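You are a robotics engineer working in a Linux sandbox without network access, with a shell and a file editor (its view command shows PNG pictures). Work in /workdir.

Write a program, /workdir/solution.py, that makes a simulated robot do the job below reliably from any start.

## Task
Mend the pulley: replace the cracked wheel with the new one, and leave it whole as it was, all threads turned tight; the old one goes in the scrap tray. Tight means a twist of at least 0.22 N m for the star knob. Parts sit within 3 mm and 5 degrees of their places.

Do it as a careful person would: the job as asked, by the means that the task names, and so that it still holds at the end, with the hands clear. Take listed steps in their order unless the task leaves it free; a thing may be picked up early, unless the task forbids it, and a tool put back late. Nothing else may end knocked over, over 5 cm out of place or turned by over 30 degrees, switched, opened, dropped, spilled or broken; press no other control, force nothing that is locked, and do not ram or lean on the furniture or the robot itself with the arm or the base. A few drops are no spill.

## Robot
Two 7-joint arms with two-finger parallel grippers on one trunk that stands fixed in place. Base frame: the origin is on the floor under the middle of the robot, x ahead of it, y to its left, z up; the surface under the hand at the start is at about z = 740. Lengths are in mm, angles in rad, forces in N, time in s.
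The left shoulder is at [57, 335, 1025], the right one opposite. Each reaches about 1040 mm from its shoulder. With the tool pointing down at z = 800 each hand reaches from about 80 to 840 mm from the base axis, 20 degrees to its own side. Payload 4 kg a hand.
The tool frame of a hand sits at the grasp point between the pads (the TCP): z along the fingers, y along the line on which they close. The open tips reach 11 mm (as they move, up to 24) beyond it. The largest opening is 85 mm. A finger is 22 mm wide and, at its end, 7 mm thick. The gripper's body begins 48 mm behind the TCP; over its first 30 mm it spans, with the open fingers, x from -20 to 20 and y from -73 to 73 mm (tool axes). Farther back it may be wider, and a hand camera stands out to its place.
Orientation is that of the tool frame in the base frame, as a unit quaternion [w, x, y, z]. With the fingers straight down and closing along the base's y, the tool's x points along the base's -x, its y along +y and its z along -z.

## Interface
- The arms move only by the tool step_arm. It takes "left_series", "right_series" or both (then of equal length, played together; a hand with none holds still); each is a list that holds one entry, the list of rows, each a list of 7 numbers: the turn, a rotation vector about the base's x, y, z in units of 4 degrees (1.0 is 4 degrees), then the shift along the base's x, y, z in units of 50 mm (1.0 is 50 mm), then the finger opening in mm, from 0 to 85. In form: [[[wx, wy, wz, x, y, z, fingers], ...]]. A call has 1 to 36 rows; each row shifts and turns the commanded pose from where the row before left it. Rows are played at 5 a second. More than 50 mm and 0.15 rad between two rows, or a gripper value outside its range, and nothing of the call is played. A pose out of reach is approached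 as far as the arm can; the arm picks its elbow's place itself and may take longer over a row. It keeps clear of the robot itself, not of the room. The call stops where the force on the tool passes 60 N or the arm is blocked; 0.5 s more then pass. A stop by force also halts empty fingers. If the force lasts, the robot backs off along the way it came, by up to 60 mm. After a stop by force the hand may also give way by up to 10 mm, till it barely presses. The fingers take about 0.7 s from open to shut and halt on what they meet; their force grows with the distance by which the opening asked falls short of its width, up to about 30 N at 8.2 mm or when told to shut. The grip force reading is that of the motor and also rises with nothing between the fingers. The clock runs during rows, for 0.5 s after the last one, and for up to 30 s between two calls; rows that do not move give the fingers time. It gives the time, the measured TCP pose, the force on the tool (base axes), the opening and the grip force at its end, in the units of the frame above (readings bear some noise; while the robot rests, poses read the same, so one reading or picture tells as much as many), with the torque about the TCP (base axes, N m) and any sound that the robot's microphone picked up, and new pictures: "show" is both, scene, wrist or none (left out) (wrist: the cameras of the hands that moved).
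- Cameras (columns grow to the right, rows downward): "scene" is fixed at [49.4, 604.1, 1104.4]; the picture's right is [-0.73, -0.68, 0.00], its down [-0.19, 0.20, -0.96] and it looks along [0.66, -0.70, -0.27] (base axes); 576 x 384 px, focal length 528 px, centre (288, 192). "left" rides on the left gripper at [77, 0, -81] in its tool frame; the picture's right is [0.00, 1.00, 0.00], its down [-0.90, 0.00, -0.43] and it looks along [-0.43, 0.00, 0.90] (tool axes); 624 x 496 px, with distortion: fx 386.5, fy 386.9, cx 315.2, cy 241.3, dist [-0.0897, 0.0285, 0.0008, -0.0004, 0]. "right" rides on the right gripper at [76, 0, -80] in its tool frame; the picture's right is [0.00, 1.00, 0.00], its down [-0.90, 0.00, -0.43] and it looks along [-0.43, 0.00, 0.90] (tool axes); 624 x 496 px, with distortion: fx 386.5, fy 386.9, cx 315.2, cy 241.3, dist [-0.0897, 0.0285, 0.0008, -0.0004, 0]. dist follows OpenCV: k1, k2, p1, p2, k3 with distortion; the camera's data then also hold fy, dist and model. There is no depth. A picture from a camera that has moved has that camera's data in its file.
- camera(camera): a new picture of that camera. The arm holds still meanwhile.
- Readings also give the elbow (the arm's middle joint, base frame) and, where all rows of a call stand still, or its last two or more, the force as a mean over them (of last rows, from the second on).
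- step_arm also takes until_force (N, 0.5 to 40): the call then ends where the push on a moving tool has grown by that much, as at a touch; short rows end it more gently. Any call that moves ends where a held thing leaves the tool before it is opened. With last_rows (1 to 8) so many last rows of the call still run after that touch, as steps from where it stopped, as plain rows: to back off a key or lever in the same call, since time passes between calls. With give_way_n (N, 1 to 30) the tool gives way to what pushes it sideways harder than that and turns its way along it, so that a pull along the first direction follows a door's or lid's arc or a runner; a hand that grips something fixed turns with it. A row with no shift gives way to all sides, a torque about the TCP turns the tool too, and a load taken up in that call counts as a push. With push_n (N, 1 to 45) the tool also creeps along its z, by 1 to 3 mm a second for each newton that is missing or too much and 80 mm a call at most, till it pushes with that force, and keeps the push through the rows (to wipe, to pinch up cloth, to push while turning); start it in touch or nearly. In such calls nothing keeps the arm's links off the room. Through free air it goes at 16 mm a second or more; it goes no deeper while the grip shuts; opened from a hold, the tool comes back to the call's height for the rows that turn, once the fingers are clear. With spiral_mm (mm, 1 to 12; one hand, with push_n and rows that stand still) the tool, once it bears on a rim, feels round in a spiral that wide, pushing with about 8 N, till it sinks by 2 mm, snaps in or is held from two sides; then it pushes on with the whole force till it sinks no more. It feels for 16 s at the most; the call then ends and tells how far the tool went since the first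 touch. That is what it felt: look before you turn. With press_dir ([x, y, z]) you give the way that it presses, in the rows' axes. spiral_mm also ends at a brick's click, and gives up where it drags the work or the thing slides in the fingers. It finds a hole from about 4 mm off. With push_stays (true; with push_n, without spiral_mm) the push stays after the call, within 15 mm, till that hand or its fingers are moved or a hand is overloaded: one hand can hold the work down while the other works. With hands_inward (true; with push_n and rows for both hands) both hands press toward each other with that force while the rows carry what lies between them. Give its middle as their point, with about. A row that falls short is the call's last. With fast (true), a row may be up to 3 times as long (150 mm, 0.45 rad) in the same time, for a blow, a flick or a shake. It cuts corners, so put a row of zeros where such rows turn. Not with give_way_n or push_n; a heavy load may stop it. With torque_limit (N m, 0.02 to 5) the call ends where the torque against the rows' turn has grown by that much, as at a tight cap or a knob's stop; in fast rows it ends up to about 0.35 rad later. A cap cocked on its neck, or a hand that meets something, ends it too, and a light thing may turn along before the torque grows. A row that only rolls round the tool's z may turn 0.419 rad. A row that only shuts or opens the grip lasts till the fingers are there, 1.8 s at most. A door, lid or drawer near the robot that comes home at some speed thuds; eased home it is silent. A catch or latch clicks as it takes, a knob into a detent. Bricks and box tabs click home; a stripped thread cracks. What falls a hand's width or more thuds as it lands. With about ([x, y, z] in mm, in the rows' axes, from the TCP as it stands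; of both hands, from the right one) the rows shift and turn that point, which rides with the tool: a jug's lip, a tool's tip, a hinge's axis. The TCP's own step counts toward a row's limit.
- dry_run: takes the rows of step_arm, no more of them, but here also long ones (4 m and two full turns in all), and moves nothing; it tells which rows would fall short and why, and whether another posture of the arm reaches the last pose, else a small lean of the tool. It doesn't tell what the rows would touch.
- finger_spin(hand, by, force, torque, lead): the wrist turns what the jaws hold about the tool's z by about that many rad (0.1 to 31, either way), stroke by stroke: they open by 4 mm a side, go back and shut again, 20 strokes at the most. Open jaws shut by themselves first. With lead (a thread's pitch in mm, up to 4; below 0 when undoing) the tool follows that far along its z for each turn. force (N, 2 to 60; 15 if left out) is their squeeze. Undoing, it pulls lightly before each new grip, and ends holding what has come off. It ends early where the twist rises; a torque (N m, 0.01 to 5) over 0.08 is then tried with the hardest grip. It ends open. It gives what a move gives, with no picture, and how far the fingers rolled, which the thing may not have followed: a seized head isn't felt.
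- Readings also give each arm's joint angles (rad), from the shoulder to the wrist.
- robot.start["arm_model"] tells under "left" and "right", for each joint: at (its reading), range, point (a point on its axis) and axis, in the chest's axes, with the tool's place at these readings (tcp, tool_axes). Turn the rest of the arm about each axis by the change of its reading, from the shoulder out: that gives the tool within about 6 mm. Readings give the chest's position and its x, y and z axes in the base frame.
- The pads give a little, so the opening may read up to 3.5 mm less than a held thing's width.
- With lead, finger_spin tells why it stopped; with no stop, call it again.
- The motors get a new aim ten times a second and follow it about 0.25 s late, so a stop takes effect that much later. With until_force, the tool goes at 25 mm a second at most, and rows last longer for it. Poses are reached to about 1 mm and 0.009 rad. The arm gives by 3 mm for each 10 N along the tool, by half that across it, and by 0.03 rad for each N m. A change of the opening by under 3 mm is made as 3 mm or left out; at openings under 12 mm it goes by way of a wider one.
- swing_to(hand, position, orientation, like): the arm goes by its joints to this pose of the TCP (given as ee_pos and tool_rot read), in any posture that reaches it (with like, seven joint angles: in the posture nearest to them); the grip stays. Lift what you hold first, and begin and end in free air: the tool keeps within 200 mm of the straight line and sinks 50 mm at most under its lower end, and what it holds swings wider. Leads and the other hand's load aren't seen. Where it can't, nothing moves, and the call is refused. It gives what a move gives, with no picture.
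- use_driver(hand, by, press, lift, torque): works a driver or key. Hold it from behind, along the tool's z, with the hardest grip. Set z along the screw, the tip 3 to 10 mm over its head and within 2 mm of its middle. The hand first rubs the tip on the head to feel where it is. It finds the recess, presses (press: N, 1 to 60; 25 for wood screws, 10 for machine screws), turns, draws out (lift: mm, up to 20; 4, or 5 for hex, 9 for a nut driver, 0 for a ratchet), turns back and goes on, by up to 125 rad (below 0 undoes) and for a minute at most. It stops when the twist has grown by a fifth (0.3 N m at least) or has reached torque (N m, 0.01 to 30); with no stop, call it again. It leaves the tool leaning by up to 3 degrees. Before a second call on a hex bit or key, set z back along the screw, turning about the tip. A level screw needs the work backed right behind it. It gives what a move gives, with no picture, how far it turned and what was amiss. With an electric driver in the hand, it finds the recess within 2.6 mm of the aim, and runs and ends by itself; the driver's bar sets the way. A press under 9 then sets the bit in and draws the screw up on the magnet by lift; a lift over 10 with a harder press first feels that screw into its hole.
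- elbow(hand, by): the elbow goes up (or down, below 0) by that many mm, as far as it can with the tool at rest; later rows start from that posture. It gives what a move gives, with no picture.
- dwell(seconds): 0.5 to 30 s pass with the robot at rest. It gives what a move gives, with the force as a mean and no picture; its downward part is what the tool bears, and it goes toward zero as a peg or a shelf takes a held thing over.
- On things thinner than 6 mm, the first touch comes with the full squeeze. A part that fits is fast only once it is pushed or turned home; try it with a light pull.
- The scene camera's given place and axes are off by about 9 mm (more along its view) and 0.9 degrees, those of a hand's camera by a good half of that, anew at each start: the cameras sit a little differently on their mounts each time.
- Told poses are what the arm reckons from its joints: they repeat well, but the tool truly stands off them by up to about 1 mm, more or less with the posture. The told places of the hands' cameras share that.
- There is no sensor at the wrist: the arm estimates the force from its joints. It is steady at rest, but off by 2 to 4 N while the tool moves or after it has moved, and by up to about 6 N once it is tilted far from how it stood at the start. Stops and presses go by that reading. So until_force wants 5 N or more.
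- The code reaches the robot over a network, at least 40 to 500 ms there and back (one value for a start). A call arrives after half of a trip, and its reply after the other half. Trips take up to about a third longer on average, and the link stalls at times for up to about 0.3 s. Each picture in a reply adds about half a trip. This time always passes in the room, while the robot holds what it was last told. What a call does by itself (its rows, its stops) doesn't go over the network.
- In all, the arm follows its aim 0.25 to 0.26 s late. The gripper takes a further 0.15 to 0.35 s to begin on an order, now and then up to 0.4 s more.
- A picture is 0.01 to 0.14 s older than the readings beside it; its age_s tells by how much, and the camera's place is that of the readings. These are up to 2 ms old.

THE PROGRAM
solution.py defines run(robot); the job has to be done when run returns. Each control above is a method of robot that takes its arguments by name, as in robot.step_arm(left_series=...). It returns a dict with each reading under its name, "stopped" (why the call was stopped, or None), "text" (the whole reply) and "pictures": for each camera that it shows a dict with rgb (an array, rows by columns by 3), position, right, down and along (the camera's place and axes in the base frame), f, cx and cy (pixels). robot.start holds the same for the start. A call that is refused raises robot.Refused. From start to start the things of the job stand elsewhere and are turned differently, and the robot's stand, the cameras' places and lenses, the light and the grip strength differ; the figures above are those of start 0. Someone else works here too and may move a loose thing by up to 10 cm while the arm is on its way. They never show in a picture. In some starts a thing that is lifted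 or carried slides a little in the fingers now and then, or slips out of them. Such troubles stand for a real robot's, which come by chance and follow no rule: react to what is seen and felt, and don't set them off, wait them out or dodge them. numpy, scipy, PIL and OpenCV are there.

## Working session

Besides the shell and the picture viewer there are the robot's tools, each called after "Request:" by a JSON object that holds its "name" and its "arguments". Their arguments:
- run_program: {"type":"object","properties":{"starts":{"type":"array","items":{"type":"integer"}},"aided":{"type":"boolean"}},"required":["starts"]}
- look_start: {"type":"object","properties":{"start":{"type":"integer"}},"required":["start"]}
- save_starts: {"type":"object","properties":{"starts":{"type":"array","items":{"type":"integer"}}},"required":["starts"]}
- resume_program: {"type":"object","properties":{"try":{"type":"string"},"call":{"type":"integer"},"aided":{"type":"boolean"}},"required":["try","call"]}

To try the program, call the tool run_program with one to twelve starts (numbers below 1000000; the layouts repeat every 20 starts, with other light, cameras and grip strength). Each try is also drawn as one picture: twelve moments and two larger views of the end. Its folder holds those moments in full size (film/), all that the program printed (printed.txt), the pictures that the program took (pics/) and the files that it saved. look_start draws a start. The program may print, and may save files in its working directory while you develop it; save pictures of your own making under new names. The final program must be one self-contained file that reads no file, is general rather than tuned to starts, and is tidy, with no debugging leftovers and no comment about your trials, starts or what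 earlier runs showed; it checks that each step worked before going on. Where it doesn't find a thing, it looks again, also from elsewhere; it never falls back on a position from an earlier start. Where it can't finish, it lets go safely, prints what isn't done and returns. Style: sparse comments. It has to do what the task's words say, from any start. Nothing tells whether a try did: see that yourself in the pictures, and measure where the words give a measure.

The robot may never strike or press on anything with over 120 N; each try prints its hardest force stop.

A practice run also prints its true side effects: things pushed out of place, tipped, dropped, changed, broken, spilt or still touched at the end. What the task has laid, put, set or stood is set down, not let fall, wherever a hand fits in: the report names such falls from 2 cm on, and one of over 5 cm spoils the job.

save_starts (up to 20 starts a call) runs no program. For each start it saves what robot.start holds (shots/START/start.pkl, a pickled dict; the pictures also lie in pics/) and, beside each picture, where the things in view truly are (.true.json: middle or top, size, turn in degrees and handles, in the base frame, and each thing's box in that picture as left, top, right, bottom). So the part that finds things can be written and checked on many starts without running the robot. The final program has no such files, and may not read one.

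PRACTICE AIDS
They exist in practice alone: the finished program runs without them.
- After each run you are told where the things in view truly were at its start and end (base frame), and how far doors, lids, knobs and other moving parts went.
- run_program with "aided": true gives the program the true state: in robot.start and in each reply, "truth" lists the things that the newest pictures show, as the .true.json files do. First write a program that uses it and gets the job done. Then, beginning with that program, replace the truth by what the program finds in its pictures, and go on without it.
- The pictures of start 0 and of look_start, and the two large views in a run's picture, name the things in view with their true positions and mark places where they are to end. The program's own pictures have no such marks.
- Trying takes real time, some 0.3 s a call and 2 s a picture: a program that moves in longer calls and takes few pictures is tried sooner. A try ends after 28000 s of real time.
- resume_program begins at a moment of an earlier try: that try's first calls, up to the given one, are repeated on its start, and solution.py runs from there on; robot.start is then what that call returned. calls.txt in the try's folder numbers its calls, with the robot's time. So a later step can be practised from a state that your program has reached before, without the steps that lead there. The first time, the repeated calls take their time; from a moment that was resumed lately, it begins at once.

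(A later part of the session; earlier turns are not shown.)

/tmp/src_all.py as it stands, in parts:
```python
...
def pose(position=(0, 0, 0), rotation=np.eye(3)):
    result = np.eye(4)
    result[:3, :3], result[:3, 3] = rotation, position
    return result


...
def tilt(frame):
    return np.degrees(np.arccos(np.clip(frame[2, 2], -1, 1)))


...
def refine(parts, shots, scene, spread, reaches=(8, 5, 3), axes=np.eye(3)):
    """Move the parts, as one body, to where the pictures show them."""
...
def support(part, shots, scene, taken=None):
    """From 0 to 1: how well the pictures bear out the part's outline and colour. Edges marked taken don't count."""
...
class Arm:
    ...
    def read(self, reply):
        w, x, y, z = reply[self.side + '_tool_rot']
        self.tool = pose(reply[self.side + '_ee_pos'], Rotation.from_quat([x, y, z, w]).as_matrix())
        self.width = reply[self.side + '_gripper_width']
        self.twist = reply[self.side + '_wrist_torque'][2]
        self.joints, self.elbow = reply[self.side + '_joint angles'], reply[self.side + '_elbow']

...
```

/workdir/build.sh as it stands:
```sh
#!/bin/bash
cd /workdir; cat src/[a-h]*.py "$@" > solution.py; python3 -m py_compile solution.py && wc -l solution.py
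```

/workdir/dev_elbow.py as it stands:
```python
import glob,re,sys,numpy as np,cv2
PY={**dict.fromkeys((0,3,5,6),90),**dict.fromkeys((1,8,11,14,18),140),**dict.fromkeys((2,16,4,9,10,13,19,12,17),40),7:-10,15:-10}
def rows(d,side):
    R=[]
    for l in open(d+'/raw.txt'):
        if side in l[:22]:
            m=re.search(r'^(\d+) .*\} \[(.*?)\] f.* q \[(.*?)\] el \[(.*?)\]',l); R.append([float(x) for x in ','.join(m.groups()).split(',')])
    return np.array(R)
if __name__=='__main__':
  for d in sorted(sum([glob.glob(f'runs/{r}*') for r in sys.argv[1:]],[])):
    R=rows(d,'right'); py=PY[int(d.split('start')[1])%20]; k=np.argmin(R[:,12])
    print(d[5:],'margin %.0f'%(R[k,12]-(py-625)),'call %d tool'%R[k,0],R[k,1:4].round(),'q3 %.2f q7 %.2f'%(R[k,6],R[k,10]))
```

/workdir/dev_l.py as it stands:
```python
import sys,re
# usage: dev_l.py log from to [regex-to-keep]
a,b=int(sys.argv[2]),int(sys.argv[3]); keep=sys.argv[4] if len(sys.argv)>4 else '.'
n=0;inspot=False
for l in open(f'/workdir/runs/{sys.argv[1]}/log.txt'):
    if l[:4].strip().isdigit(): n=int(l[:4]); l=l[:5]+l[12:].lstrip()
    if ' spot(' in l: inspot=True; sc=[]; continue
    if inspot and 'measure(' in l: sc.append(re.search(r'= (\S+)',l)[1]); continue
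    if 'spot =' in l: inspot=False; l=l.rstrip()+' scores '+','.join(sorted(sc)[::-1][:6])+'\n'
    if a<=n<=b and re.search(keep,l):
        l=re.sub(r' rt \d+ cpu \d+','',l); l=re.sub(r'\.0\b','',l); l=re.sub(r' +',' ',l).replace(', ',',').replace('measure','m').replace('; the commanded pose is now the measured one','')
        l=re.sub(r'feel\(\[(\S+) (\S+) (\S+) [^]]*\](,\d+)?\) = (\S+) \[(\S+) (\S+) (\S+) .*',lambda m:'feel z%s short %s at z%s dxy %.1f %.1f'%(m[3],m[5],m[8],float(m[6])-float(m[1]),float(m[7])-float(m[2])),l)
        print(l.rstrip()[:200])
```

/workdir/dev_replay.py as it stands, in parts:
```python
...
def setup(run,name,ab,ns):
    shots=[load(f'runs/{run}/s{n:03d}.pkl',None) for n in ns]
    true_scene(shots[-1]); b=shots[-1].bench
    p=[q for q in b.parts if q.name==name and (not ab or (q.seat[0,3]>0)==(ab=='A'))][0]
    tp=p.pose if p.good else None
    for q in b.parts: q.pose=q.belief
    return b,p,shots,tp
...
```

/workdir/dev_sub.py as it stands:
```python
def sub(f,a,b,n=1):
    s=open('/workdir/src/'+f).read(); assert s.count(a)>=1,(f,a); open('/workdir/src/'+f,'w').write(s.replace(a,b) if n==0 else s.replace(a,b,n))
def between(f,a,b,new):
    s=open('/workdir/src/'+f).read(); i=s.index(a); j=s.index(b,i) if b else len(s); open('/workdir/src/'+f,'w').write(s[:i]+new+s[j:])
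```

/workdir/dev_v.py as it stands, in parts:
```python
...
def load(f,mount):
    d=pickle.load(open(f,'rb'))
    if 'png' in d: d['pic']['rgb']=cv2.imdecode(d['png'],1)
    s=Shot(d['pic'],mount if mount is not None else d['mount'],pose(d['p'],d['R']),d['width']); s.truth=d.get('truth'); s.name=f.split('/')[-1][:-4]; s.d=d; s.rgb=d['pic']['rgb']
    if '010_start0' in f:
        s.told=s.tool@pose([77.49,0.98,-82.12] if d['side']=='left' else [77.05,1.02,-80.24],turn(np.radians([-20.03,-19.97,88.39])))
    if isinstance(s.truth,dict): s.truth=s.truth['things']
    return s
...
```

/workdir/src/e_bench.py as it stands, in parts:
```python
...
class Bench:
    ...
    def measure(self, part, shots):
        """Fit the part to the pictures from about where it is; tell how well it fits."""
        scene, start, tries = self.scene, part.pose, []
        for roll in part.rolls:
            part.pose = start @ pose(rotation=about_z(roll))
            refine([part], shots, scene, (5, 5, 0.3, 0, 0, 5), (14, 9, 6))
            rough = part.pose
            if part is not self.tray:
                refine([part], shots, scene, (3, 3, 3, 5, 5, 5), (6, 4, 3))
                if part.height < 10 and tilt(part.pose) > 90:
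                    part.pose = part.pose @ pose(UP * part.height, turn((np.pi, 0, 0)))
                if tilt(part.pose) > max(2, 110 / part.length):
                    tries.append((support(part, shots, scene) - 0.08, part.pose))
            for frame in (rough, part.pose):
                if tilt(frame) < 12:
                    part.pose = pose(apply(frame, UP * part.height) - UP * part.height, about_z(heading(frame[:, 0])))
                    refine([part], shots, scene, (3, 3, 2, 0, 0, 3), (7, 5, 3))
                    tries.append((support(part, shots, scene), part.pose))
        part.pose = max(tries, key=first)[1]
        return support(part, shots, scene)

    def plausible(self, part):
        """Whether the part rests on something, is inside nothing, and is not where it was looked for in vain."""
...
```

View /workdir/view/a.png

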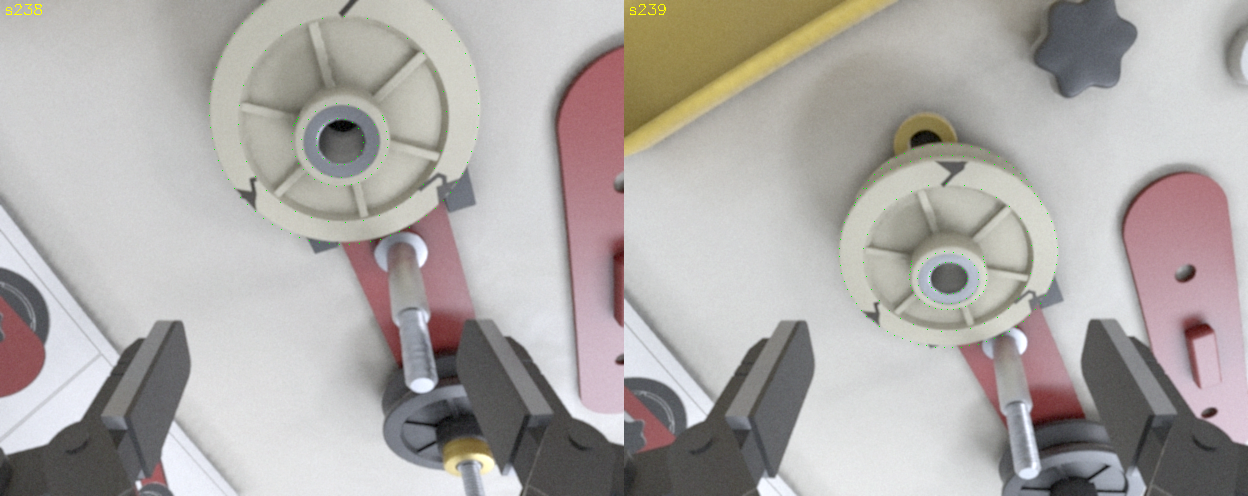

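```bash
cd /workdir && cat > /tmp/e2.py <<'EOF'
exec(open('/workdir/dev_sub.py').read())
sub('e_bench.py', """                if tilt(part.pose) > max(2, 110 / part.length):
                    tries.append((support(part, shots, scene) - 0.08, part.pose))
""", """                doubt = 0.08 if tilt(part.pose) > max(2, 110 / part.length) else 0.2
                tries.append((support(part, shots, scene) - doubt, part.pose))
""")
EOF
python3 /tmp/e2.py; cat > /tmp/v.py <<'EOF'
exec(open('dev_replay.py').read().split("if __name__")[0])
for ns in ([238,239],[144,145],[252,253]):
    b,p,shots,tp=setup('014_start21','cracked wheel','A',ns)
    p.pose=pose((695.9,12.5,747.6)); print(b.measure(p,shots),p.at,tilt(p.pose),b.plausible(p))
    refine([p], shots, b.scene, (3, 3, 3, 5, 5, 5), (6, 4, 3)); print('  ',support(p,shots,b.scene),tilt(p.pose))
EOF
python3 /tmp/v.py; timeout 500 python3 dev_replay.py 'wheel|plate|hanger' 011_start2 011_start7 | cut -c1-200
```

```text
0.43732729538405907 [695.47  13.27 747.82] 0.0 True
   0.5649366137719924 2.226567261319808
0.4325475691007293 [695.37  13.55 747.64] 0.0 True
   0.5622929756203435 2.239656272321509
0.3931045115639055 [695.32  13.29 748.02] 0.0 True
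   0.5240568735356164 2.3010348114383037
('cracked wheel', np.False_) 0.68 z-0.0 d0.9 | 0.84 z-0.1 d1.1
('cracked wheel', np.True_) 0.69 z+0.2 d1.2
('hanger', np.False_) 0.57 z-1.6 d0.2 | 0.51 z-2.0 d0.8 | 0.51 z-0.6 d1.0
('hanger', np.True_) 0.69 z+0.8 d1.0 | 0.57 z-0.7 d0.9 | 0.57 z+0.3 d0.8
('new wheel', np.False_) 0.69 z+0.3 d0.8
('new wheel', np.True_) 0.68 z+0.7 d0.4
('side plate', np.False_) 0.78 z-0.4 d1.0 | 0.70 z+0.1 d1.0
('side plate', np.True_) 0.73 z-1.0 d0.9 | 0.70 z-1.4 d0.6 | 0.57 z-0.1 d1.4
```

```bash
cd /workdir && cat > /tmp/e2.py <<'EOF'
exec(open('/workdir/dev_sub.py').read())
sub('e_bench.py', """                doubt = 0.08 if tilt(part.pose) > max(2, 110 / part.length) else 0.2
                tries.append((support(part, shots, scene) - doubt, part.pose))
""", """                if tilt(part.pose) > max(1.8, 80 / part.length if part.kind == 'wheel' else 110 / part.length):
                    tries.append((support(part, shots, scene) - 0.08, part.pose))
""".replace("max(1.8, 80 / part.length if part.kind == 'wheel' else 110 / part.length)", "(1.8 if part.length > 40 else 110 / part.length)"))
EOF
python3 /tmp/e2.py; python3 /tmp/v.py | grep -v '^  '; ./build.sh dev_log.py; awk 'length>120' solution.py | head -3 | cut -c1-100; grep -c . solution.py
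```

```text
0.5796849129734136 [695.46  12.57 748.  ] 2.1809269302727072 True
0.582536690339001 [695.37  12.79 747.98] 2.2352915612474162 True
0.5226393456850881 [695.26  12.53 748.13] 2.319887567785597 True
1700 solution.py
    if isinstance(v, Plan): return f'plan({v.arm.side} {_fmt(v.start)} w{v.arm.wound(v.start):.0f} -
        if not enter or r is not None or show: _say(head if not enter else name, '=', _fmt(r), show(
for _n in 'bring undo_knob check_scrap put_on_knob look_about sweep withdraw spin wring thread_on la
1438
```

Request:
{"name": "run_program", "arguments": {"starts": [40,41,42,44,46,47,51,52,55,56,57,58], "aided": true}}

```text
start 40: the program ran to its end; ended at 1434 s after 742 calls; force stops 0; side effects: none; picture: runs/016_start40/film.png
truly, at the start (base frame, mm): side plate middle [645.0, 90.0, 796.0], turned -90.0 degrees; hanger middle [645.0, 90.0, 824.0], turned -90.0 degrees; wheel middle [645.0, 148.0, 764.0], turned -90.0 degrees; spacer middle [645.0, 148.0, 798.0], turned -90.0 degrees; wheel middle [643.0, 301.0, 756.0], turned -154.0 degrees; spacer middle [645.0, 32.0, 798.0], turned -90.0 degrees; star knob middle [645.0, 148.0, 819.0], turned -90.0 degrees; star knob middle [645.0, 32.0, 819.0], turned -90.0 degrees; cracked wheel middle [645.0, 32.0, 764.0], turned -90.0 degrees; scrap tray top [640.0, -200.0, 744.0], turned -90.0 degrees; scrap tray middle [640.0, -200.0, 757.0], turned -90.0 degrees; pulley frame middle [645.0, 90.0, 780.0], turned -90.0 degrees; locking comb middle [560.0, 545.0, 763.0], turned 0.0 degrees
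truly, at the end (base frame, mm): side plate middle [646.0, 90.0, 796.0], turned -90.0 degrees; hanger middle [646.0, 90.0, 824.0], turned -90.0 degrees; wheel middle [645.0, 148.0, 764.0], turned -90.0 degrees; wheel middle [645.0, 32.0, 764.0], turned -142.0 degrees; star knob middle [646.0, 148.0, 819.0], turned -126.0 degrees; star knob middle [645.0, 32.0, 818.0], turned -149.0 degrees; cracked wheel middle [640.0, -200.0, 760.0], turned -87.0 degrees; scrap tray top [640.0, -200.0, 744.0], turned -90.0 degrees; locking comb middle [560.0, 545.0, 763.0], turned 0.0 degrees; scrap tray middle [640.0, -200.0, 757.0], turned -90.0 degrees
Trying again: the spacer slipped out of the fingers.

start 41: the program ran to its end; ended at 1271 s after 716 calls; force stops 0; side effects: none; picture: runs/016_start41/film.png
truly, at the start (base frame, mm): side plate middle [695.0, 140.0, 796.0], turned -90.0 degrees; hanger middle [695.0, 140.0, 824.0], turned -90.0 degrees; wheel middle [695.0, 198.0, 764.0], turned -90.0 degrees; spacer middle [695.0, 198.0, 798.0], turned -90.0 degrees; wheel middle [755.0, 422.0, 756.0], turned 42.0 degrees; spacer middle [695.0, 82.0, 798.0], turned -90.0 degrees; star knob middle [695.0, 198.0, 819.0], turned -90.0 degrees; star knob middle [695.0, 82.0, 819.0], turned -90.0 degrees; cracked wheel middle [695.0, 82.0, 764.0], turned -90.0 degrees; scrap tray top [690.0, -150.0, 744.0], turned -90.0 degrees; pulley frame middle [695.0, 140.0, 780.0], turned -90.0 degrees; locking comb middle [610.0, 595.0, 763.0], turned 0.0 degrees; scrap tray middle [690.0, -150.0, 757.0], turned -90.0 degrees
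truly, at the end (base frame, mm): side plate middle [695.0, 141.0, 796.0], turned -90.0 degrees; hanger middle [695.0, 141.0, 824.0], turned -90.0 degrees; wheel middle [695.0, 199.0, 764.0], turned -91.0 degrees; spacer middle [695.0, 198.0, 798.0], turned -104.0 degrees; wheel middle [694.0, 83.0, 764.0], turned 55.0 degrees; spacer middle [694.0, 83.0, 798.0], turned -89.0 degrees; star knob middle [695.0, 199.0, 819.0], turned -128.0 degrees; star knob middle [694.0, 83.0, 818.0], turned -175.0 degrees; cracked wheel middle [692.0, -151.0, 760.0], turned -117.0 degrees; scrap tray top [690.0, -150.0, 744.0], turned -90.0 degrees; locking comb middle [610.0, 595.0, 763.0], turned 0.0 degrees

start 42: the program ran to its end; ended at 1344 s after 769 calls; force stops 0; side effects: none; picture: runs/016_start42/film.png
truly, at the start (base frame, mm): side plate middle [545.0, 40.0, 796.0], turned -90.0 degrees; hanger middle [545.0, 40.0, 824.0], turned -90.0 degrees; wheel middle [545.0, 98.0, 764.0], turned -90.0 degrees; spacer middle [545.0, 98.0, 798.0], turned -90.0 degrees; wheel middle [615.0, 339.0, 756.0], turned -117.0 degrees; spacer middle [545.0, -18.0, 798.0], turned -90.0 degrees; star knob middle [545.0, 98.0, 819.0], turned -90.0 degrees; star knob middle [545.0, -18.0, 819.0], turned -90.0 degrees; cracked wheel middle [545.0, -18.0, 764.0], turned -90.0 degrees; scrap tray top [540.0, -250.0, 744.0], turned -90.0 degrees; pulley frame middle [545.0, 40.0, 780.0], turned -90.0 degrees; scrap tray middle [540.0, -250.0, 757.0], turned -90.0 degrees; locking comb middle [460.0, 495.0, 763.0], turned 0.0 degrees; leaflet middle [818.0, -5.0, 873.0], turned -77.0 degrees
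truly, at the end (base frame, mm): side plate middle [546.0, 41.0, 796.0], turned -91.0 degrees; hanger middle [546.0, 40.0, 824.0], turned -90.0 degrees; wheel middle [545.0, 99.0, 764.0], turned -91.0 degrees; wheel middle [544.0, -18.0, 764.0], turned -103.0 degrees; star knob middle [545.0, 98.0, 819.0], turned -128.0 degrees; star knob middle [544.0, -17.0, 818.0], turned 89.0 degrees; cracked wheel middle [542.0, -249.0, 760.0], turned -87.0 degrees; scrap tray top [540.0, -250.0, 744.0], turned -90.0 degrees; locking comb middle [460.0, 495.0, 763.0], turned 0.0 degrees; scrap tray middle [540.0, -250.0, 757.0], turned -90.0 degrees; pulley frame middle [545.0, 41.0, 780.0], turned -91.0 degrees
Trying again: the side plate slipped out of the fingers.

start 44: the program ran to its end; ended at 101 s after 78 calls; force stops 0; side effects: none; picture: runs/016_start44/film.png
truly, at the start (base frame, mm): side plate middle [595.0, 40.0, 796.0], turned -90.0 degrees; hanger middle [595.0, 40.0, 824.0], turned -90.0 degrees; wheel middle [595.0, 98.0, 764.0], turned -90.0 degrees; spacer middle [595.0, 98.0, 798.0], turned -90.0 degrees; wheel middle [565.0, 264.0, 756.0], turned -18.0 degrees; spacer middle [595.0, -18.0, 798.0], turned -90.0 degrees; star knob middle [595.0, 98.0, 819.0], turned -90.0 degrees; star knob middle [595.0, -18.0, 819.0], turned -90.0 degrees; cracked wheel middle [595.0, -18.0, 764.0], turned -90.0 degrees; scrap tray top [590.0, -250.0, 744.0], turned -90.0 degrees; scrap tray middle [590.0, -250.0, 757.0], turned -90.0 degrees; locking comb middle [510.0, 495.0, 763.0], turned 0.0 degrees; pulley frame middle [595.0, 40.0, 780.0], turned -90.0 degrees; leaflet middle [801.0, 107.0, 873.0], turned -92.0 degrees
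truly, at the end (base frame, mm): side plate middle [595.0, 40.0, 796.0], turned -90.0 degrees; hanger middle [595.0, 40.0, 824.0], turned -90.0 degrees; wheel middle [595.0, 98.0, 764.0], turned -90.0 degrees; spacer middle [595.0, 98.0, 798.0], turned -90.0 degrees; wheel middle [565.0, 264.0, 756.0], turned -18.0 degrees; star knob middle [595.0, 98.0, 819.0], turned -90.0 degrees; star knob middle [595.0, -18.0, 819.0], turned -90.0 degrees; cracked wheel middle [595.0, -18.0, 764.0], turned -90.0 degrees; scrap tray top [590.0, -250.0, 744.0], turned -90.0 degrees; locking comb middle [510.0, 495.0, 763.0], turned 0.0 degrees; scrap tray middle [590.0, -250.0, 757.0], turned -90.0 degrees
ew wheel; put on the thrust ring; put on the side plate; put on the spacer; put on the spacer; put on the hanger; put on and tighten a star knob; put on and tighten a star knob; check the scrap tray.

start 46: the program ran to its end; ended at 1339 s after 751 calls; force stops 0; side effects: none; picture: runs/016_start46/film.png
truly, at the start (base frame, mm): side plate middle [595.0, 90.0, 796.0], turned -90.0 degrees; hanger middle [595.0, 90.0, 824.0], turned -90.0 degrees; wheel middle [595.0, 148.0, 764.0], turned -90.0 degrees; spacer middle [595.0, 148.0, 798.0], turned -90.0 degrees; wheel middle [623.0, 401.0, 756.0], turned -134.0 degrees; spacer middle [595.0, 32.0, 798.0], turned -90.0 degrees; star knob middle [595.0, 148.0, 819.0], turned -90.0 degrees; star knob middle [595.0, 32.0, 819.0], turned -90.0 degrees; cracked wheel middle [595.0, 32.0, 764.0], turned -90.0 degrees; scrap tray top [590.0, -200.0, 744.0], turned -90.0 degrees; pulley frame middle [595.0, 90.0, 780.0], turned -90.0 degrees; scrap tray middle [590.0, -200.0, 757.0], turned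 -90.0 degrees; locking comb middle [510.0, 545.0, 763.0], turned 0.0 degrees; leaflet middle [862.0, 175.0, 873.0], turned -76.0 degrees
truly, at the end (base frame, mm): side plate middle [595.0, 90.0, 796.0], turned -91.0 degrees; hanger middle [595.0, 90.0, 824.0], turned -90.0 degrees; wheel middle [595.0, 149.0, 764.0], turned -90.0 degrees; spacer middle [595.0, 148.0, 798.0], turned -91.0 degrees; wheel middle [595.0, 33.0, 764.0], turned -137.0 degrees; spacer middle [594.0, 33.0, 798.0], turned -104.0 degrees; star knob middle [595.0, 149.0, 819.0], turned -119.0 degrees; star knob middle [594.0, 33.0, 818.0], turned 113.0 degrees; cracked wheel middle [591.0, -200.0, 760.0], turned -86.0 degrees; scrap tray top [590.0, -200.0, 744.0], turned -90.0 degrees; locking comb middle [510.0, 545.0, 763.0], turned 0.0 degrees; scrap tray middle [590.0, -200.0, 757.0], turned -90.0 degrees; pulley frame middle [595.0, 91.0, 780.0], turned -90.0 degrees
Trying again: the thrust ring is not where it was.

start 47: the program ran to its end; ended at 1378 s after 721 calls; force stops 0; side effects: none; picture: runs/016_start47/film.png
truly, at the start (base frame, mm): side plate middle [595.0, -10.0, 796.0], turned -90.0 degrees; hanger middle [595.0, -10.0, 824.0], turned -90.0 degrees; wheel middle [595.0, 48.0, 764.0], turned -90.0 degrees; spacer middle [595.0, 48.0, 798.0], turned -90.0 degrees; wheel middle [552.0, 210.0, 756.0], turned -144.0 degrees; spacer middle [595.0, -68.0, 798.0], turned -90.0 degrees; star knob middle [595.0, 48.0, 819.0], turned -90.0 degrees; star knob middle [595.0, -68.0, 819.0], turned -90.0 degrees; cracked wheel middle [595.0, -68.0, 764.0], turned -90.0 degrees; scrap tray top [590.0, -300.0, 744.0], turned -90.0 degrees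; scrap tray middle [590.0, -300.0, 757.0], turned -90.0 degrees; pulley frame middle [595.0, -10.0, 780.0], turned -90.0 degrees; locking comb middle [510.0, 445.0, 763.0], turned 0.0 degrees; leaflet middle [849.0, 76.0, 873.0], turned -93.0 degrees
truly, at the end (base frame, mm): side plate middle [595.0, -9.0, 796.0], turned -90.0 degrees; hanger middle [595.0, -9.0, 824.0], turned -90.0 degrees; wheel middle [595.0, 49.0, 764.0], turned -90.0 degrees; wheel middle [595.0, -67.0, 764.0], turned -163.0 degrees; star knob middle [595.0, 49.0, 819.0], turned -112.0 degrees; star knob middle [595.0, -67.0, 818.0], turned -167.0 degrees; cracked wheel middle [591.0, -300.0, 760.0], turned -90.0 degrees; scrap tray top [590.0, -300.0, 744.0], turned -90.0 degrees; locking comb middle [510.0, 445.0, 763.0], turned 0.0 degrees; scrap tray middle [590.0, -300.0, 757.0], turned -90.0 degrees

start 51: the program ran to its end; ended at 1530 s after 775 calls; force stops 0; side effects: none; picture: runs/016_start51/film.png
truly, at the start (base frame, mm): side plate middle [695.0, 140.0, 796.0], turned -90.0 degrees; hanger middle [695.0, 140.0, 824.0], turned -90.0 degrees; wheel middle [695.0, 198.0, 764.0], turned -90.0 degrees; spacer middle [695.0, 198.0, 798.0], turned -90.0 degrees; wheel middle [874.0, 371.0, 756.0], turned -82.0 degrees; spacer middle [695.0, 82.0, 798.0], turned -90.0 degrees; star knob middle [695.0, 198.0, 819.0], turned -90.0 degrees; star knob middle [695.0, 82.0, 819.0], turned -90.0 degrees; cracked wheel middle [695.0, 82.0, 764.0], turned -90.0 degrees; scrap tray top [690.0, -150.0, 744.0], turned -90.0 degrees; scrap tray middle [690.0, -150.0, 757.0], turned -90.0 degrees; pulley frame middle [695.0, 140.0, 780.0], turned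 -90.0 degrees; locking comb middle [610.0, 595.0, 763.0], turned 0.0 degrees
truly, at the end (base frame, mm): side plate middle [696.0, 140.0, 796.0], turned -91.0 degrees; hanger middle [695.0, 140.0, 824.0], turned -91.0 degrees; wheel middle [696.0, 198.0, 764.0], turned -91.0 degrees; spacer middle [695.0, 198.0, 798.0], turned -128.0 degrees; wheel middle [695.0, 82.0, 764.0], turned 5.0 degrees; star knob middle [696.0, 198.0, 819.0], turned -131.0 degrees; star knob middle [694.0, 82.0, 818.0], turned 114.0 degrees; cracked wheel middle [691.0, -151.0, 760.0], turned -116.0 degrees; scrap tray top [690.0, -150.0, 744.0], turned -90.0 degrees; locking comb middle [610.0, 595.0, 763.0], turned 0.0 degrees
Trying again: the side plate slipped out of the fingers.

start 52: the program ran to its end; ended at 1583 s after 760 calls; force stops 0; side effects: none; picture: runs/016_start52/film.png
truly, at the start (base frame, mm): side plate middle [645.0, 40.0, 796.0], turned -90.0 degrees; hanger middle [645.0, 40.0, 824.0], turned -90.0 degrees; wheel middle [645.0, 98.0, 764.0], turned -90.0 degrees; spacer middle [645.0, 98.0, 798.0], turned -90.0 degrees; wheel middle [576.0, 327.0, 756.0], turned -179.0 degrees; spacer middle [645.0, -18.0, 798.0], turned -90.0 degrees; star knob middle [645.0, 98.0, 819.0], turned -90.0 degrees; star knob middle [645.0, -18.0, 819.0], turned -90.0 degrees; cracked wheel middle [645.0, -18.0, 764.0], turned -90.0 degrees; scrap tray top [640.0, -250.0, 744.0], turned -90.0 degrees; scrap tray middle [640.0, -250.0, 757.0], turned -90.0 degrees; pulley frame middle [645.0, 40.0, 780.0], turned -90.0 degrees; locking comb middle [560.0, 495.0, 763.0], turned 0.0 degrees; leaflet middle [904.0, 134.0, 873.0], turned -96.0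 degrees
truly, at the end (base frame, mm): side plate middle [645.0, 41.0, 796.0], turned -90.0 degrees; hanger middle [645.0, 41.0, 824.0], turned -90.0 degrees; wheel middle [645.0, 99.0, 764.0], turned -90.0 degrees; spacer middle [645.0, 99.0, 798.0], turned -93.0 degrees; wheel middle [644.0, -18.0, 764.0], turned 165.0 degrees; star knob middle [645.0, 99.0, 819.0], turned -115.0 degrees; star knob middle [644.0, -17.0, 818.0], turned 112.0 degrees; cracked wheel middle [640.0, -250.0, 760.0], turned -90.0 degrees; scrap tray top [640.0, -250.0, 744.0], turned -90.0 degrees; locking comb middle [560.0, 495.0, 763.0], turned 0.0 degrees; scrap tray middle [640.0, -250.0, 757.0], turned -90.0 degrees
Trying again: the fingers did not close on the part.

start 55: the program ran to its end; ended at 1431 s after 741 calls; force stops 0; side effects: none; picture: runs/016_start55/film.png
truly, at the start (base frame, mm): side plate middle [695.0, -10.0, 796.0], turned -90.0 degrees; hanger middle [695.0, -10.0, 824.0], turned -90.0 degrees; wheel middle [695.0, 48.0, 764.0], turned -90.0 degrees; spacer middle [695.0, 48.0, 798.0], turned -90.0 degrees; wheel middle [758.0, 177.0, 756.0], turned 172.0 degrees; star knob middle [695.0, 48.0, 819.0], turned -90.0 degrees; star knob middle [695.0, -68.0, 819.0], turned -90.0 degrees; cracked wheel middle [695.0, -68.0, 764.0], turned -90.0 degrees; scrap tray top [690.0, -300.0, 744.0], turned -90.0 degrees; scrap tray middle [690.0, -300.0, 757.0], turned -90.0 degrees; pulley frame middle [695.0, -10.0, 780.0], turned -90.0 degrees
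truly, at the end (base frame, mm): side plate middle [695.0, -10.0, 796.0], turned -91.0 degrees; hanger middle [695.0, -9.0, 824.0], turned -91.0 degrees; wheel middle [695.0, 49.0, 764.0], turned -90.0 degrees; spacer middle [696.0, 48.0, 798.0], turned -97.0 degrees; wheel middle [694.0, -67.0, 764.0], turned 152.0 degrees; star knob middle [695.0, 48.0, 819.0], turned -114.0 degrees; star knob middle [694.0, -68.0, 818.0], turned 112.0 degrees; cracked wheel middle [691.0, -300.0, 760.0], turned -90.0 degrees; scrap tray middle [690.0, -300.0, 757.0], turned -90.0 degrees
Trying again: the hanger slipped out of the fingers.

start 56: the program ran to its end; ended at 1456 s after 706 calls; force stops 0; side effects: none; picture: runs/016_start56/film.png
truly, at the start (base frame, mm): side plate middle [545.0, 40.0, 796.0], turned -90.0 degrees; hanger middle [545.0, 40.0, 824.0], turned -90.0 degrees; wheel middle [545.0, 98.0, 764.0], turned -90.0 degrees; spacer middle [545.0, 98.0, 798.0], turned -90.0 degrees; wheel middle [403.0, 172.0, 756.0], turned 77.0 degrees; spacer middle [545.0, -18.0, 798.0], turned -90.0 degrees; star knob middle [545.0, 98.0, 819.0], turned -90.0 degrees; star knob middle [545.0, -18.0, 819.0], turned -90.0 degrees; cracked wheel middle [545.0, -18.0, 764.0], turned -90.0 degrees; scrap tray top [540.0, -250.0, 744.0], turned -90.0 degrees; scrap tray middle [540.0, -250.0, 757.0], turned -90.0 degrees; pulley frame middle [545.0, 40.0, 780.0], turned -90.0 degrees; leaflet middle [707.0, 117.0, 873.0], turned -89.0 degrees
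truly, at the end (base frame, mm): side plate middle [545.0, 41.0, 796.0], turned -90.0 degrees; hanger middle [545.0, 40.0, 824.0], turned -90.0 degrees; wheel middle [545.0, 99.0, 764.0], turned -90.0 degrees; spacer middle [545.0, 98.0, 798.0], turned -91.0 degrees; wheel middle [544.0, -17.0, 764.0], turned 74.0 degrees; spacer middle [544.0, -18.0, 798.0], turned -78.0 degrees; star knob middle [545.0, 99.0, 819.0], turned -128.0 degrees; star knob middle [544.0, -17.0, 818.0], turned 94.0 degrees; cracked wheel middle [541.0, -250.0, 760.0], turned -88.0 degrees; scrap tray top [540.0, -250.0, 744.0], turned -90.0 degrees; locking comb middle [460.0, 495.0, 763.0], turned 0.0 degrees; scrap tray middle [540.0, -250.0, 757.0], turned -90.0 degrees; leaflet middle [707.0, 117.0, 873.0], turned -89.0 degrees; pulley frame middle [545.0, 41.0, 780.0], turned -90.0 degrees

start 57: the program ran to its end; ended at 1316 s after 728 calls; force stops 0; side effects: none; picture: runs/016_start57/film.png
truly, at the start (base frame, mm): side plate middle [695.0, 40.0, 796.0], turned -90.0 degrees; hanger middle [695.0, 40.0, 824.0], turned -90.0 degrees; wheel middle [695.0, 98.0, 764.0], turned -90.0 degrees; thrust ring middle [695.0, 98.0, 784.0], turned -90.0 degrees; spacer middle [695.0, 98.0, 798.0], turned -90.0 degrees; wheel middle [692.0, 289.0, 756.0], turned -6.0 degrees; spacer middle [695.0, -18.0, 798.0], turned -90.0 degrees; star knob middle [695.0, 98.0, 819.0], turned -90.0 degrees; star knob middle [695.0, -18.0, 819.0], turned -90.0 degrees; cracked wheel middle [695.0, -18.0, 764.0], turned -90.0 degrees; scrap tray top [690.0, -250.0, 744.0], turned -90.0 degrees; pulley frame middle [695.0, 40.0, 780.0], turned -90.0 degrees; scrap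 tray middle [690.0, -250.0, 757.0], turned -90.0 degrees
truly, at the end (base frame, mm): side plate middle [696.0, 40.0, 796.0], turned -90.0 degrees; hanger middle [695.0, 40.0, 824.0], turned -91.0 degrees; wheel middle [695.0, 98.0, 764.0], turned -91.0 degrees; thrust ring middle [695.0, 98.0, 784.0], turned -91.0 degrees; spacer middle [695.0, 98.0, 798.0], turned -94.0 degrees; wheel middle [694.0, -18.0, 764.0], turned 36.0 degrees; spacer middle [694.0, -17.0, 798.0], turned -85.0 degrees; star knob middle [695.0, 98.0, 819.0], turned -117.0 degrees; star knob middle [694.0, -18.0, 818.0], turned -179.0 degrees; cracked wheel middle [691.0, -254.0, 760.0], turned -90.0 degrees; locking comb middle [610.0, 495.0, 763.0], turned 0.0 degrees; scrap tray middle [690.0, -250.0, 757.0], turned -90.0 degrees

start 58: the program ran to its end; ended at 1280 s after 721 calls; force stops 0; side effects: none; picture: runs/016_start58/film.png
truly, at the start (base frame, mm): side plate middle [695.0, 140.0, 796.0], turned -90.0 degrees; hanger middle [695.0, 140.0, 824.0], turned -90.0 degrees; wheel middle [695.0, 198.0, 764.0], turned -90.0 degrees; spacer middle [695.0, 198.0, 798.0], turned -90.0 degrees; wheel middle [695.0, 402.0, 756.0], turned -35.0 degrees; spacer middle [695.0, 82.0, 798.0], turned -90.0 degrees; star knob middle [695.0, 198.0, 819.0], turned -90.0 degrees; star knob middle [695.0, 82.0, 819.0], turned -90.0 degrees; cracked wheel middle [695.0, 82.0, 764.0], turned -90.0 degrees; scrap tray top [690.0, -150.0, 744.0], turned -90.0 degrees; scrap tray middle [690.0, -150.0, 757.0], turned -90.0 degrees; pulley frame middle [695.0, 140.0, 780.0], turned -90.0 degrees; locking comb middle [610.0, 595.0, 763.0], turned 0.0 degrees
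truly, at the end (base frame, mm): side plate middle [695.0, 140.0, 796.0], turned -91.0 degrees; hanger middle [695.0, 140.0, 824.0], turned -90.0 degrees; wheel middle [696.0, 198.0, 764.0], turned -91.0 degrees; spacer middle [695.0, 199.0, 798.0], turned -80.0 degrees; wheel middle [695.0, 82.0, 764.0], turned -38.0 degrees; star knob middle [696.0, 198.0, 819.0], turned -97.0 degrees; star knob middle [694.0, 82.0, 818.0], turned -170.0 degrees; cracked wheel middle [692.0, -150.0, 760.0], turned -116.0 degrees; scrap tray top [690.0, -150.0, 744.0], turned -90.0 degrees; locking comb middle [610.0, 595.0, 763.0], turned 0.0 degrees
Trying again: the spacer slipped out of the fingers.
```

```bash
cd /workdir && python3 dev_l.py 016_start44 0 9999 | grep -v "hardest press" | cut -c1-230 | head -30; tail -3 runs/016_start44/raw.txt | cut -c1-330
```

```text
 1 TUCK right [195.2,-308,1423.1]
 3 TUCK left [195.8,373.1,1421]
Trying again: the left arm did not get there.
 6 withdraw()
Trying again: the left arm did not get there.
 11 withdraw()
Trying again: the left arm did not get there.
 16 withdraw()
Trying again: the left arm did not get there.
 19 withdraw()
Trying again: the left arm did not get there.
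 22 withdraw()
Trying again: the left arm did not get there.
 27 withdraw()
Trying again: the left arm did not get there.
 32 withdraw()
Trying again: the left arm did not get there.
 35 withdraw()
Trying again: the left arm did not get there.
 38 withdraw()
Trying again: the left arm did not get there.
 43 withdraw()
Trying again: the left arm did not get there.
 48 withdraw()
Trying again: the left arm did not get there.
 55 withdraw()
Trying again: the left arm did not get there.
 60 withdraw()
Trying again: the left arm did not get there.
 66 withdraw()
76 94.0 left 1 {} [602.4, 117.6, 1061.4] f [0.3, 0.0, 0.7] tq [-0.02, 0.13, 0.18] w 85.3 0.1 q [3.061, -0.997, 1.588, 0.866, 1.108, 1.901, 2.173] el [410.2, 346.0, 1258.1] 
77 95.3 left 3 {} [602.4, 117.7, 1061.5] f [0.3, 0.2, 0.9] tq [0.01, 0.19, 0.15] w 85.3 0.1 q [3.06, -1.0, 1.587, 0.86, 1.105, 1.902, 2.176] el [410.0, 347.0, 1257.9] 
78 101.0 left 25 {} [409.4, 350.5, 1045.2] f [0.3, -0.3, -0.4] tq [0.05, 0.27, 0.15] w 85.3 0.0 q [2.002, -0.255, 1.854, 1.765, 0.264, 1.319, -0.265] el [113.9, 414.9, 1433.9] 
```

```bash
cd /workdir && for r in runs/016*; do echo "$r tucks $(grep -c TUCK $r/log.txt) $(grep -o 'hardest press.*' $r/log.txt | tail -1 | cut -c42-) wring $(grep 'wring =' $r/log.txt | awk '{print $5}' | xargs) audits $(grep -c AUDIT $r/log.txt) spots $(grep -c 'spot =' $r/log.txt) $(grep -v '^ *[0-9]' $r/log.txt | cut -c14-60 | head -4 | xargs -d'\n')"; done; python3 dev_elbow.py 016 | cut -c1-120 | head -12
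```

```text
runs/016_start40 tucks 0  wring 0.67 0.53 audits 0 spots 3  the spacer slipped out of the fingers.
runs/016_start41 tucks 1  wring 0.47 0.54 audits 0 spots 3 
runs/016_start42 tucks 3  wring 0.35 0.63 audits 1 spots 4  the side plate slipped out of the fingers.
runs/016_start44 tucks 2  wring  audits 0 spots 0  the left arm did not get there.  the left arm did not get there.  the left arm did not get there.  the left arm did not get there.
runs/016_start46 tucks 2  wring 0.32 0.49 audits 0 spots 4  the thrust ring is not where it was.
runs/016_start47 tucks 3  wring 0.47 0.54 audits 1 spots 3 
runs/016_start51 tucks 1  wring 0.53 0.74 audits 0 spots 4  the side plate slipped out of the fingers.
runs/016_start52 tucks 2  wring 0.45 0.35 audits 1 spots 3  the fingers did not close on the part.
runs/016_start55 tucks 2  wring 0.52 0.44 audits 0 spots 3  the hanger slipped out of the fingers.
runs/016_start56 tucks 3  wring 0.80 0.66 audits 0 spots 2 
runs/016_start57 tucks 0  wring 0.37 0.61 audits 1 spots 3 
runs/016_start58 tucks 2  wring 0.63 0.58 audits 0 spots 3  the spacer slipped out of the fingers.
016_start40 margin 164 call 340 tool [ 640. -250.  820.] q3 -0.48 q7 1.05
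016_start41 margin 140 call 60 tool [ 410. -349. 1044.] q3 -0.16 q7 -0.02
016_start42 margin 152 call 332 tool [ 543. -250.  832.] q3 -0.82 q7 0.83
016_start44 margin 264 call 8 tool [ 410. -349. 1045.] q3 0.40 q7 0.06
016_start46 margin 127 call 339 tool [ 591. -250.  822.] q3 -0.68 q7 0.89
016_start47 margin 188 call 112 tool [ 521. -190.  786.] q3 -1.07 q7 1.26
016_start51 margin 143 call 393 tool [ 409. -351. 1044.] q3 -0.07 q7 0.00
016_start52 margin 191 call 329 tool [ 640. -251.  835.] q3 -0.64 q7 1.07
016_start55 margin 240 call 118 tool [ 656. -225.  815.] q3 -0.77 q7 1.68
016_start56 margin 177 call 331 tool [ 542. -252.  833.] q3 -0.68 q7 0.92
016_start57 margin 204 call 340 tool [ 690. -304.  821.] q3 -0.40 q7 1.24
016_start58 margin 116 call 361 tool [ 411. -350. 1045.] q3 -0.60 q7 -0.10
```

```bash
cd /workdir && head -9 runs/016_start44/raw.txt | sed 's/ f \[.*\] w [0-9.]* [-0-9.]*//' | cut -c1-200; python3 - <<'EOF'
import pickle,numpy as np
np.set_printoptions(precision=2,suppress=True,linewidth=200)
for n in range(20):
    d=pickle.load(open(f'/workdir/shots/{n}/start.pkl','rb'))
    print(n,np.array(d['left_joint angles']),np.array(d['right_joint angles']),np.round(d['left_ee_pos']))
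m=d['arm_model']['left']
print([j['range'] for j in (m['joints'] if 'joints' in m else m)])
EOF
```

```text
2 8.8 right 26 {} [411.5, -350.4, 1045.0] q [0.291, 0.115, 0.4, 1.747, -0.047, 1.286, 0.059] el [110.0, -320.9, 1442.0] 
4 14.5 left 9 {} [586.2, 110.0, 1057.9] q [3.061, -0.965, 1.649, 0.916, 1.03, 1.871, 2.231] el [402.1, 344.9, 1269.0] 
5 15.4 left 1 {} [587.3, 110.1, 1058.0] q [3.065, -0.953, 1.684, 0.909, 1.005, 1.859, 2.238] el [399.0, 344.0, 1274.0] 
6 16.3 left 1 {} [588.1, 109.4, 1058.1] q [3.058, -0.951, 1.681, 0.918, 1.005, 1.848, 2.232] el [398.9, 345.9, 1274.1] 
7 17.6 left 3 {} [589.0, 110.6, 1058.3] q [3.058, -0.951, 1.682, 0.916, 1.004, 1.848, 2.22] el [398.9, 345.9, 1274.1] 
8 18.9 right 3 {} [410.3, -349.4, 1045.1] q [0.293, 0.113, 0.398, 1.749, -0.045, 1.286, 0.058] el [110.0, -321.1, 1442.9] 
9 20.0 left 3 {} [590.3, 110.5, 1059.2] q [3.061, -0.951, 1.684, 0.906, 1.007, 1.852, 2.225] el [399.0, 345.0, 1274.0] 
10 20.9 left 1 {} [591.8, 110.1, 1059.7] q [3.065, -0.956, 1.682, 0.892, 1.005, 1.855, 2.232] el [400.1, 344.0, 1273.1] 
11 21.8 left 1 {} [592.1, 110.5, 1059.8] q [3.056, -0.955, 1.681, 0.902, 1.004, 1.847, 2.224] el [398.9, 345.9, 1273.0] 
0 [-0.51  0.47 -1.1   1.37  0.41  1.55  2.59] [-0.23  0.45 -0.77  1.37  0.31  1.45  2.61] [ 480.  256. 1090.]
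1 [-0.89  0.59 -1.54  1.58  0.59  1.54  2.49] [-0.    0.35 -0.66  1.5   0.22  1.36  2.47] [ 441.  319. 1065.]
2 [-0.03  0.25 -0.54  1.56  0.13  1.37  2.62] [ 0.01  0.53 -0.62  1.28  0.3   1.42  2.53] [ 424.  178. 1062.]
3 [-0.56  0.71 -1.34  1.39  0.69  1.56  2.42] [ 0.09  0.33 -0.56  1.36  0.17  1.5   2.5 ] [ 516.  270. 1038.]
4 [-0.03  0.21 -0.5   1.57  0.1   1.39  2.67] [-0.43  0.5  -1.04  1.44  0.43  1.44  2.53] [ 418.  191. 1070.]
5 [-0.26  0.47 -0.82  1.41  0.35  1.41  2.58] [ 0.1   0.6  -0.59  1.28  0.33  1.36  2.46] [ 500.  214. 1042.]
6 [ 0.61  0.55  1.05  1.47 -0.47  1.4  -2.69] [-0.17  0.53 -0.81  1.38  0.38  1.39  2.51] [ 527.  339. 1015.]
7 [-0.01  0.26 -0.56  1.48  0.14  1.44  2.59] [-0.18  0.31 -0.81  1.5   0.23  1.43  2.5 ] [ 428.  169. 1082.]
8 [-0.66  0.56 -1.23  1.63  0.54  1.35  2.49] [ 0.19  0.6  -0.5   1.17  0.28  1.43  2.48] [ 466.  278. 1010.]
9 [-0.2   0.3  -0.5   1.43  0.15  1.45  2.85] [-0.25  0.49 -0.86  1.35  0.36  1.46  2.55] [ 475.  262. 1081.]
10 [-0.16  0.31 -0.43  1.54  0.13  1.32  2.86] [-0.48  0.52 -1.06  1.55  0.46  1.35  2.52] [ 475.  265. 1039.]
11 [ 0.79  0.33  1.17  1.53 -0.3   1.48 -2.75] [-0.12  0.55 -0.76  1.39  0.38  1.35  2.49] [ 458.  350. 1082.]
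12 [-0.16  0.41 -0.59  1.46  0.23  1.34  2.69] [-0.56  0.36 -1.27  1.5   0.35  1.53  2.43] [ 495.  223. 1033.]
13 [-0.64  0.47 -1.48  1.54  0.47  1.56  2.31] [-0.48  0.54 -1.15  1.44  0.49  1.47  2.49] [ 408.  213. 1092.]
14 [-0.51  0.73 -1.25  1.39  0.69  1.5   2.44] [ 0.17  0.37 -0.51  1.39  0.18  1.43  2.46] [ 533.  267. 1015.]
15 [ 0.16  0.34 -0.49  1.33  0.16  1.51  2.5 ] [-0.29  0.55 -0.95  1.41  0.44  1.41  2.48] [ 443.  123. 1097.]
16 [-0.17  0.26 -0.71  1.54  0.17  1.41  2.59] [-0.03  0.56 -0.67  1.38  0.35  1.32  2.5 ] [ 421.  186. 1073.]
17 [-0.18  0.44 -0.62  1.53  0.26  1.26  2.67] [-0.41  0.56 -1.09  1.45  0.5   1.43  2.46] [ 494.  226. 1004.]
18 [-0.36  0.33 -0.65  1.61  0.21  1.27  2.81] [ 0.35  0.4  -0.36  1.22  0.14  1.54  2.45] [ 466.  280. 1024.]
19 [-0.02  0.28 -0.59  1.51  0.16  1.4   2.57] [-0.17  0.32 -0.79  1.54  0.23  1.38  2.5 ] [ 429.  166. 1069.]Traceback (most recent call last):
  File "<stdin>", line 7, in <module>
TypeError: string indices must be integers, not 'str'
```

```bash
cd /workdir && ls runs/016_start44 | head; head -c 900 runs/016_start44/calls.txt; python3 - <<'EOF'
import pickle,numpy as np
d=pickle.load(open(f'/workdir/shots/0/start.pkl','rb'))
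print(d['arm_model']['left'])
EOF
```

```text
calls.txt
film
film.png
log.txt
pics
printed.txt
raw.txt
solution.py
1 2.9 s elbow
2 8.8 s step_arm
3 11.5 s elbow
4 14.5 s step_arm
5 15.4 s step_arm
6 16.3 s step_arm
7 17.6 s step_arm
8 18.9 s step_arm
9 20.0 s step_arm
10 20.9 s step_arm
11 21.8 s step_arm
12 23.1 s step_arm
13 24.4 s step_arm
14 25.5 s step_arm
15 26.4 s step_arm
16 27.4 s step_arm
17 28.6 s step_arm
18 29.6 s step_arm
19 30.5 s step_arm
20 31.9 s step_arm
21 32.9 s step_arm
22 33.9 s step_arm
23 35.2 s step_arm
24 36.5 s step_arm
25 37.6 s step_arm
26 38.5 s step_arm
27 39.4 s step_arm
28 40.7 s step_arm
29 42.0 s step_arm
30 43.2 s step_arm
31 44.1 s step_arm
32 45.0 s step_arm
33 46.3 s step_arm
34 47.2 s step_arm
35 48.3 s step_arm
36 49.7 s step_arm
37 50.6 s step_arm
38 51.7 s step_arm
39 53.2 s step_arm
40 54.5 s step_arm
41 55.6 s step_arm
42 56.5 s step_arm
43 57.4 s step_arm
44 58.9 s step_arm
45 60.2 s step_arm
46 61.3 s step_arm
47 62.2 s step_arm
48 63.1 s step_arm
49 64{'at': [-0.50615, 0.46565, -1.09746, 1.36956, 0.4098, 1.54915, 2.59077], 'range': [[-3.05433, 3.05433], [-2.19911, 2.19911], [-3.05433, 3.05433], [0.03491, 2.53073], [-3.05433, 3.05433], [-2.04204, 2.04204], [-3.05433, 3.05433]], 'point': [[60.0, 330.0, -128.4], [57.4, 334.7, 0.0], [136.9, 386.1, 188.0], [216.5, 426.9, 378.5], [390.7, 312.3, 376.5], [480.7, 256.5, 374.1], [480.4, 256.2, 206.7]], 'axis': [[0.0, 0.0, -1.0], [-0.4849, 0.8746, 0.0], [0.3926, 0.2177, 0.8936], [0.4745, 0.7843, -0.3996], [0.8504, -0.5257, -0.022], [0.5258, 0.8506, -0.0013], [-0.001, -0.0009, -1.0]], 'slides': [False, False, False, False, False, False, False], 'tcp': [480.3, 256.0, 64.6], 'tool_axes': [[-1.0, 0.0028, 0.001], [0.0028, 1.0, -0.0009], [-0.001, -0.0009, -1.0]]}
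```

Request:
{"name": "save_starts", "arguments": {"starts": [44,24,64,84,104,124,60,61,62,63,65,66,67,68,69,70,71,72,73,74]}}

```text
shots/44: start.pkl, pics/000_scene.true.json, pics/000_right.true.json, pics/000_left.true.json
shots/24: start.pkl, pics/000_scene.true.json, pics/000_right.true.json, pics/000_left.true.json
shots/64: start.pkl, pics/000_scene.true.json, pics/000_right.true.json, pics/000_left.true.json
shots/84: start.pkl, pics/000_scene.true.json, pics/000_right.true.json, pics/000_left.true.json
shots/104: start.pkl, pics/000_scene.true.json, pics/000_right.true.json, pics/000_left.true.json
shots/124: start.pkl, pics/000_scene.true.json, pics/000_right.true.json, pics/000_left.true.json
shots/60: start.pkl, pics/000_scene.true.json, pics/000_right.true.json, pics/000_left.true.json
shots/61: start.pkl, pics/000_scene.true.json, pics/000_right.true.json, pics/000_left.true.json
shots/62: start.pkl, pics/000_scene.true.json, pics/000_right.true.json, pics/000_left.true.json
shots/63: start.pkl, pics/000_scene.true.json, pics/000_right.true.json, pics/000_left.true.json
shots/65: start.pkl, pics/000_scene.true.json, pics/000_right.true.json, pics/000_left.true.json
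shots/66: start.pkl, pics/000_scene.true.json, pics/000_right.true.json, pics/000_left.true.json
shots/67: start.pkl, pics/000_scene.true.json, pics/000_right.true.json, pics/000_left.true.json
shots/68: start.pkl, pics/000_scene.true.json, pics/000_right.true.json, pics/000_left.true.json
shots/69: start.pkl, pics/000_scene.true.json, pics/000_right.true.json, pics/000_left.true.json
shots/70: start.pkl, pics/000_scene.true.json, pics/000_right.true.json, pics/000_left.true.json
shots/71: start.pkl, pics/000_scene.true.json, pics/000_right.true.json, pics/000_left.true.json
shots/72: start.pkl, pics/000_scene.true.json, pics/000_right.true.json, pics/000_left.true.json
shots/73: start.pkl, pics/000_scene.true.json, pics/000_right.true.json, pics/000_left.true.json
shots/74: start.pkl, pics/000_scene.true.json, pics/000_right.true.json, pics/000_left.true.json
```

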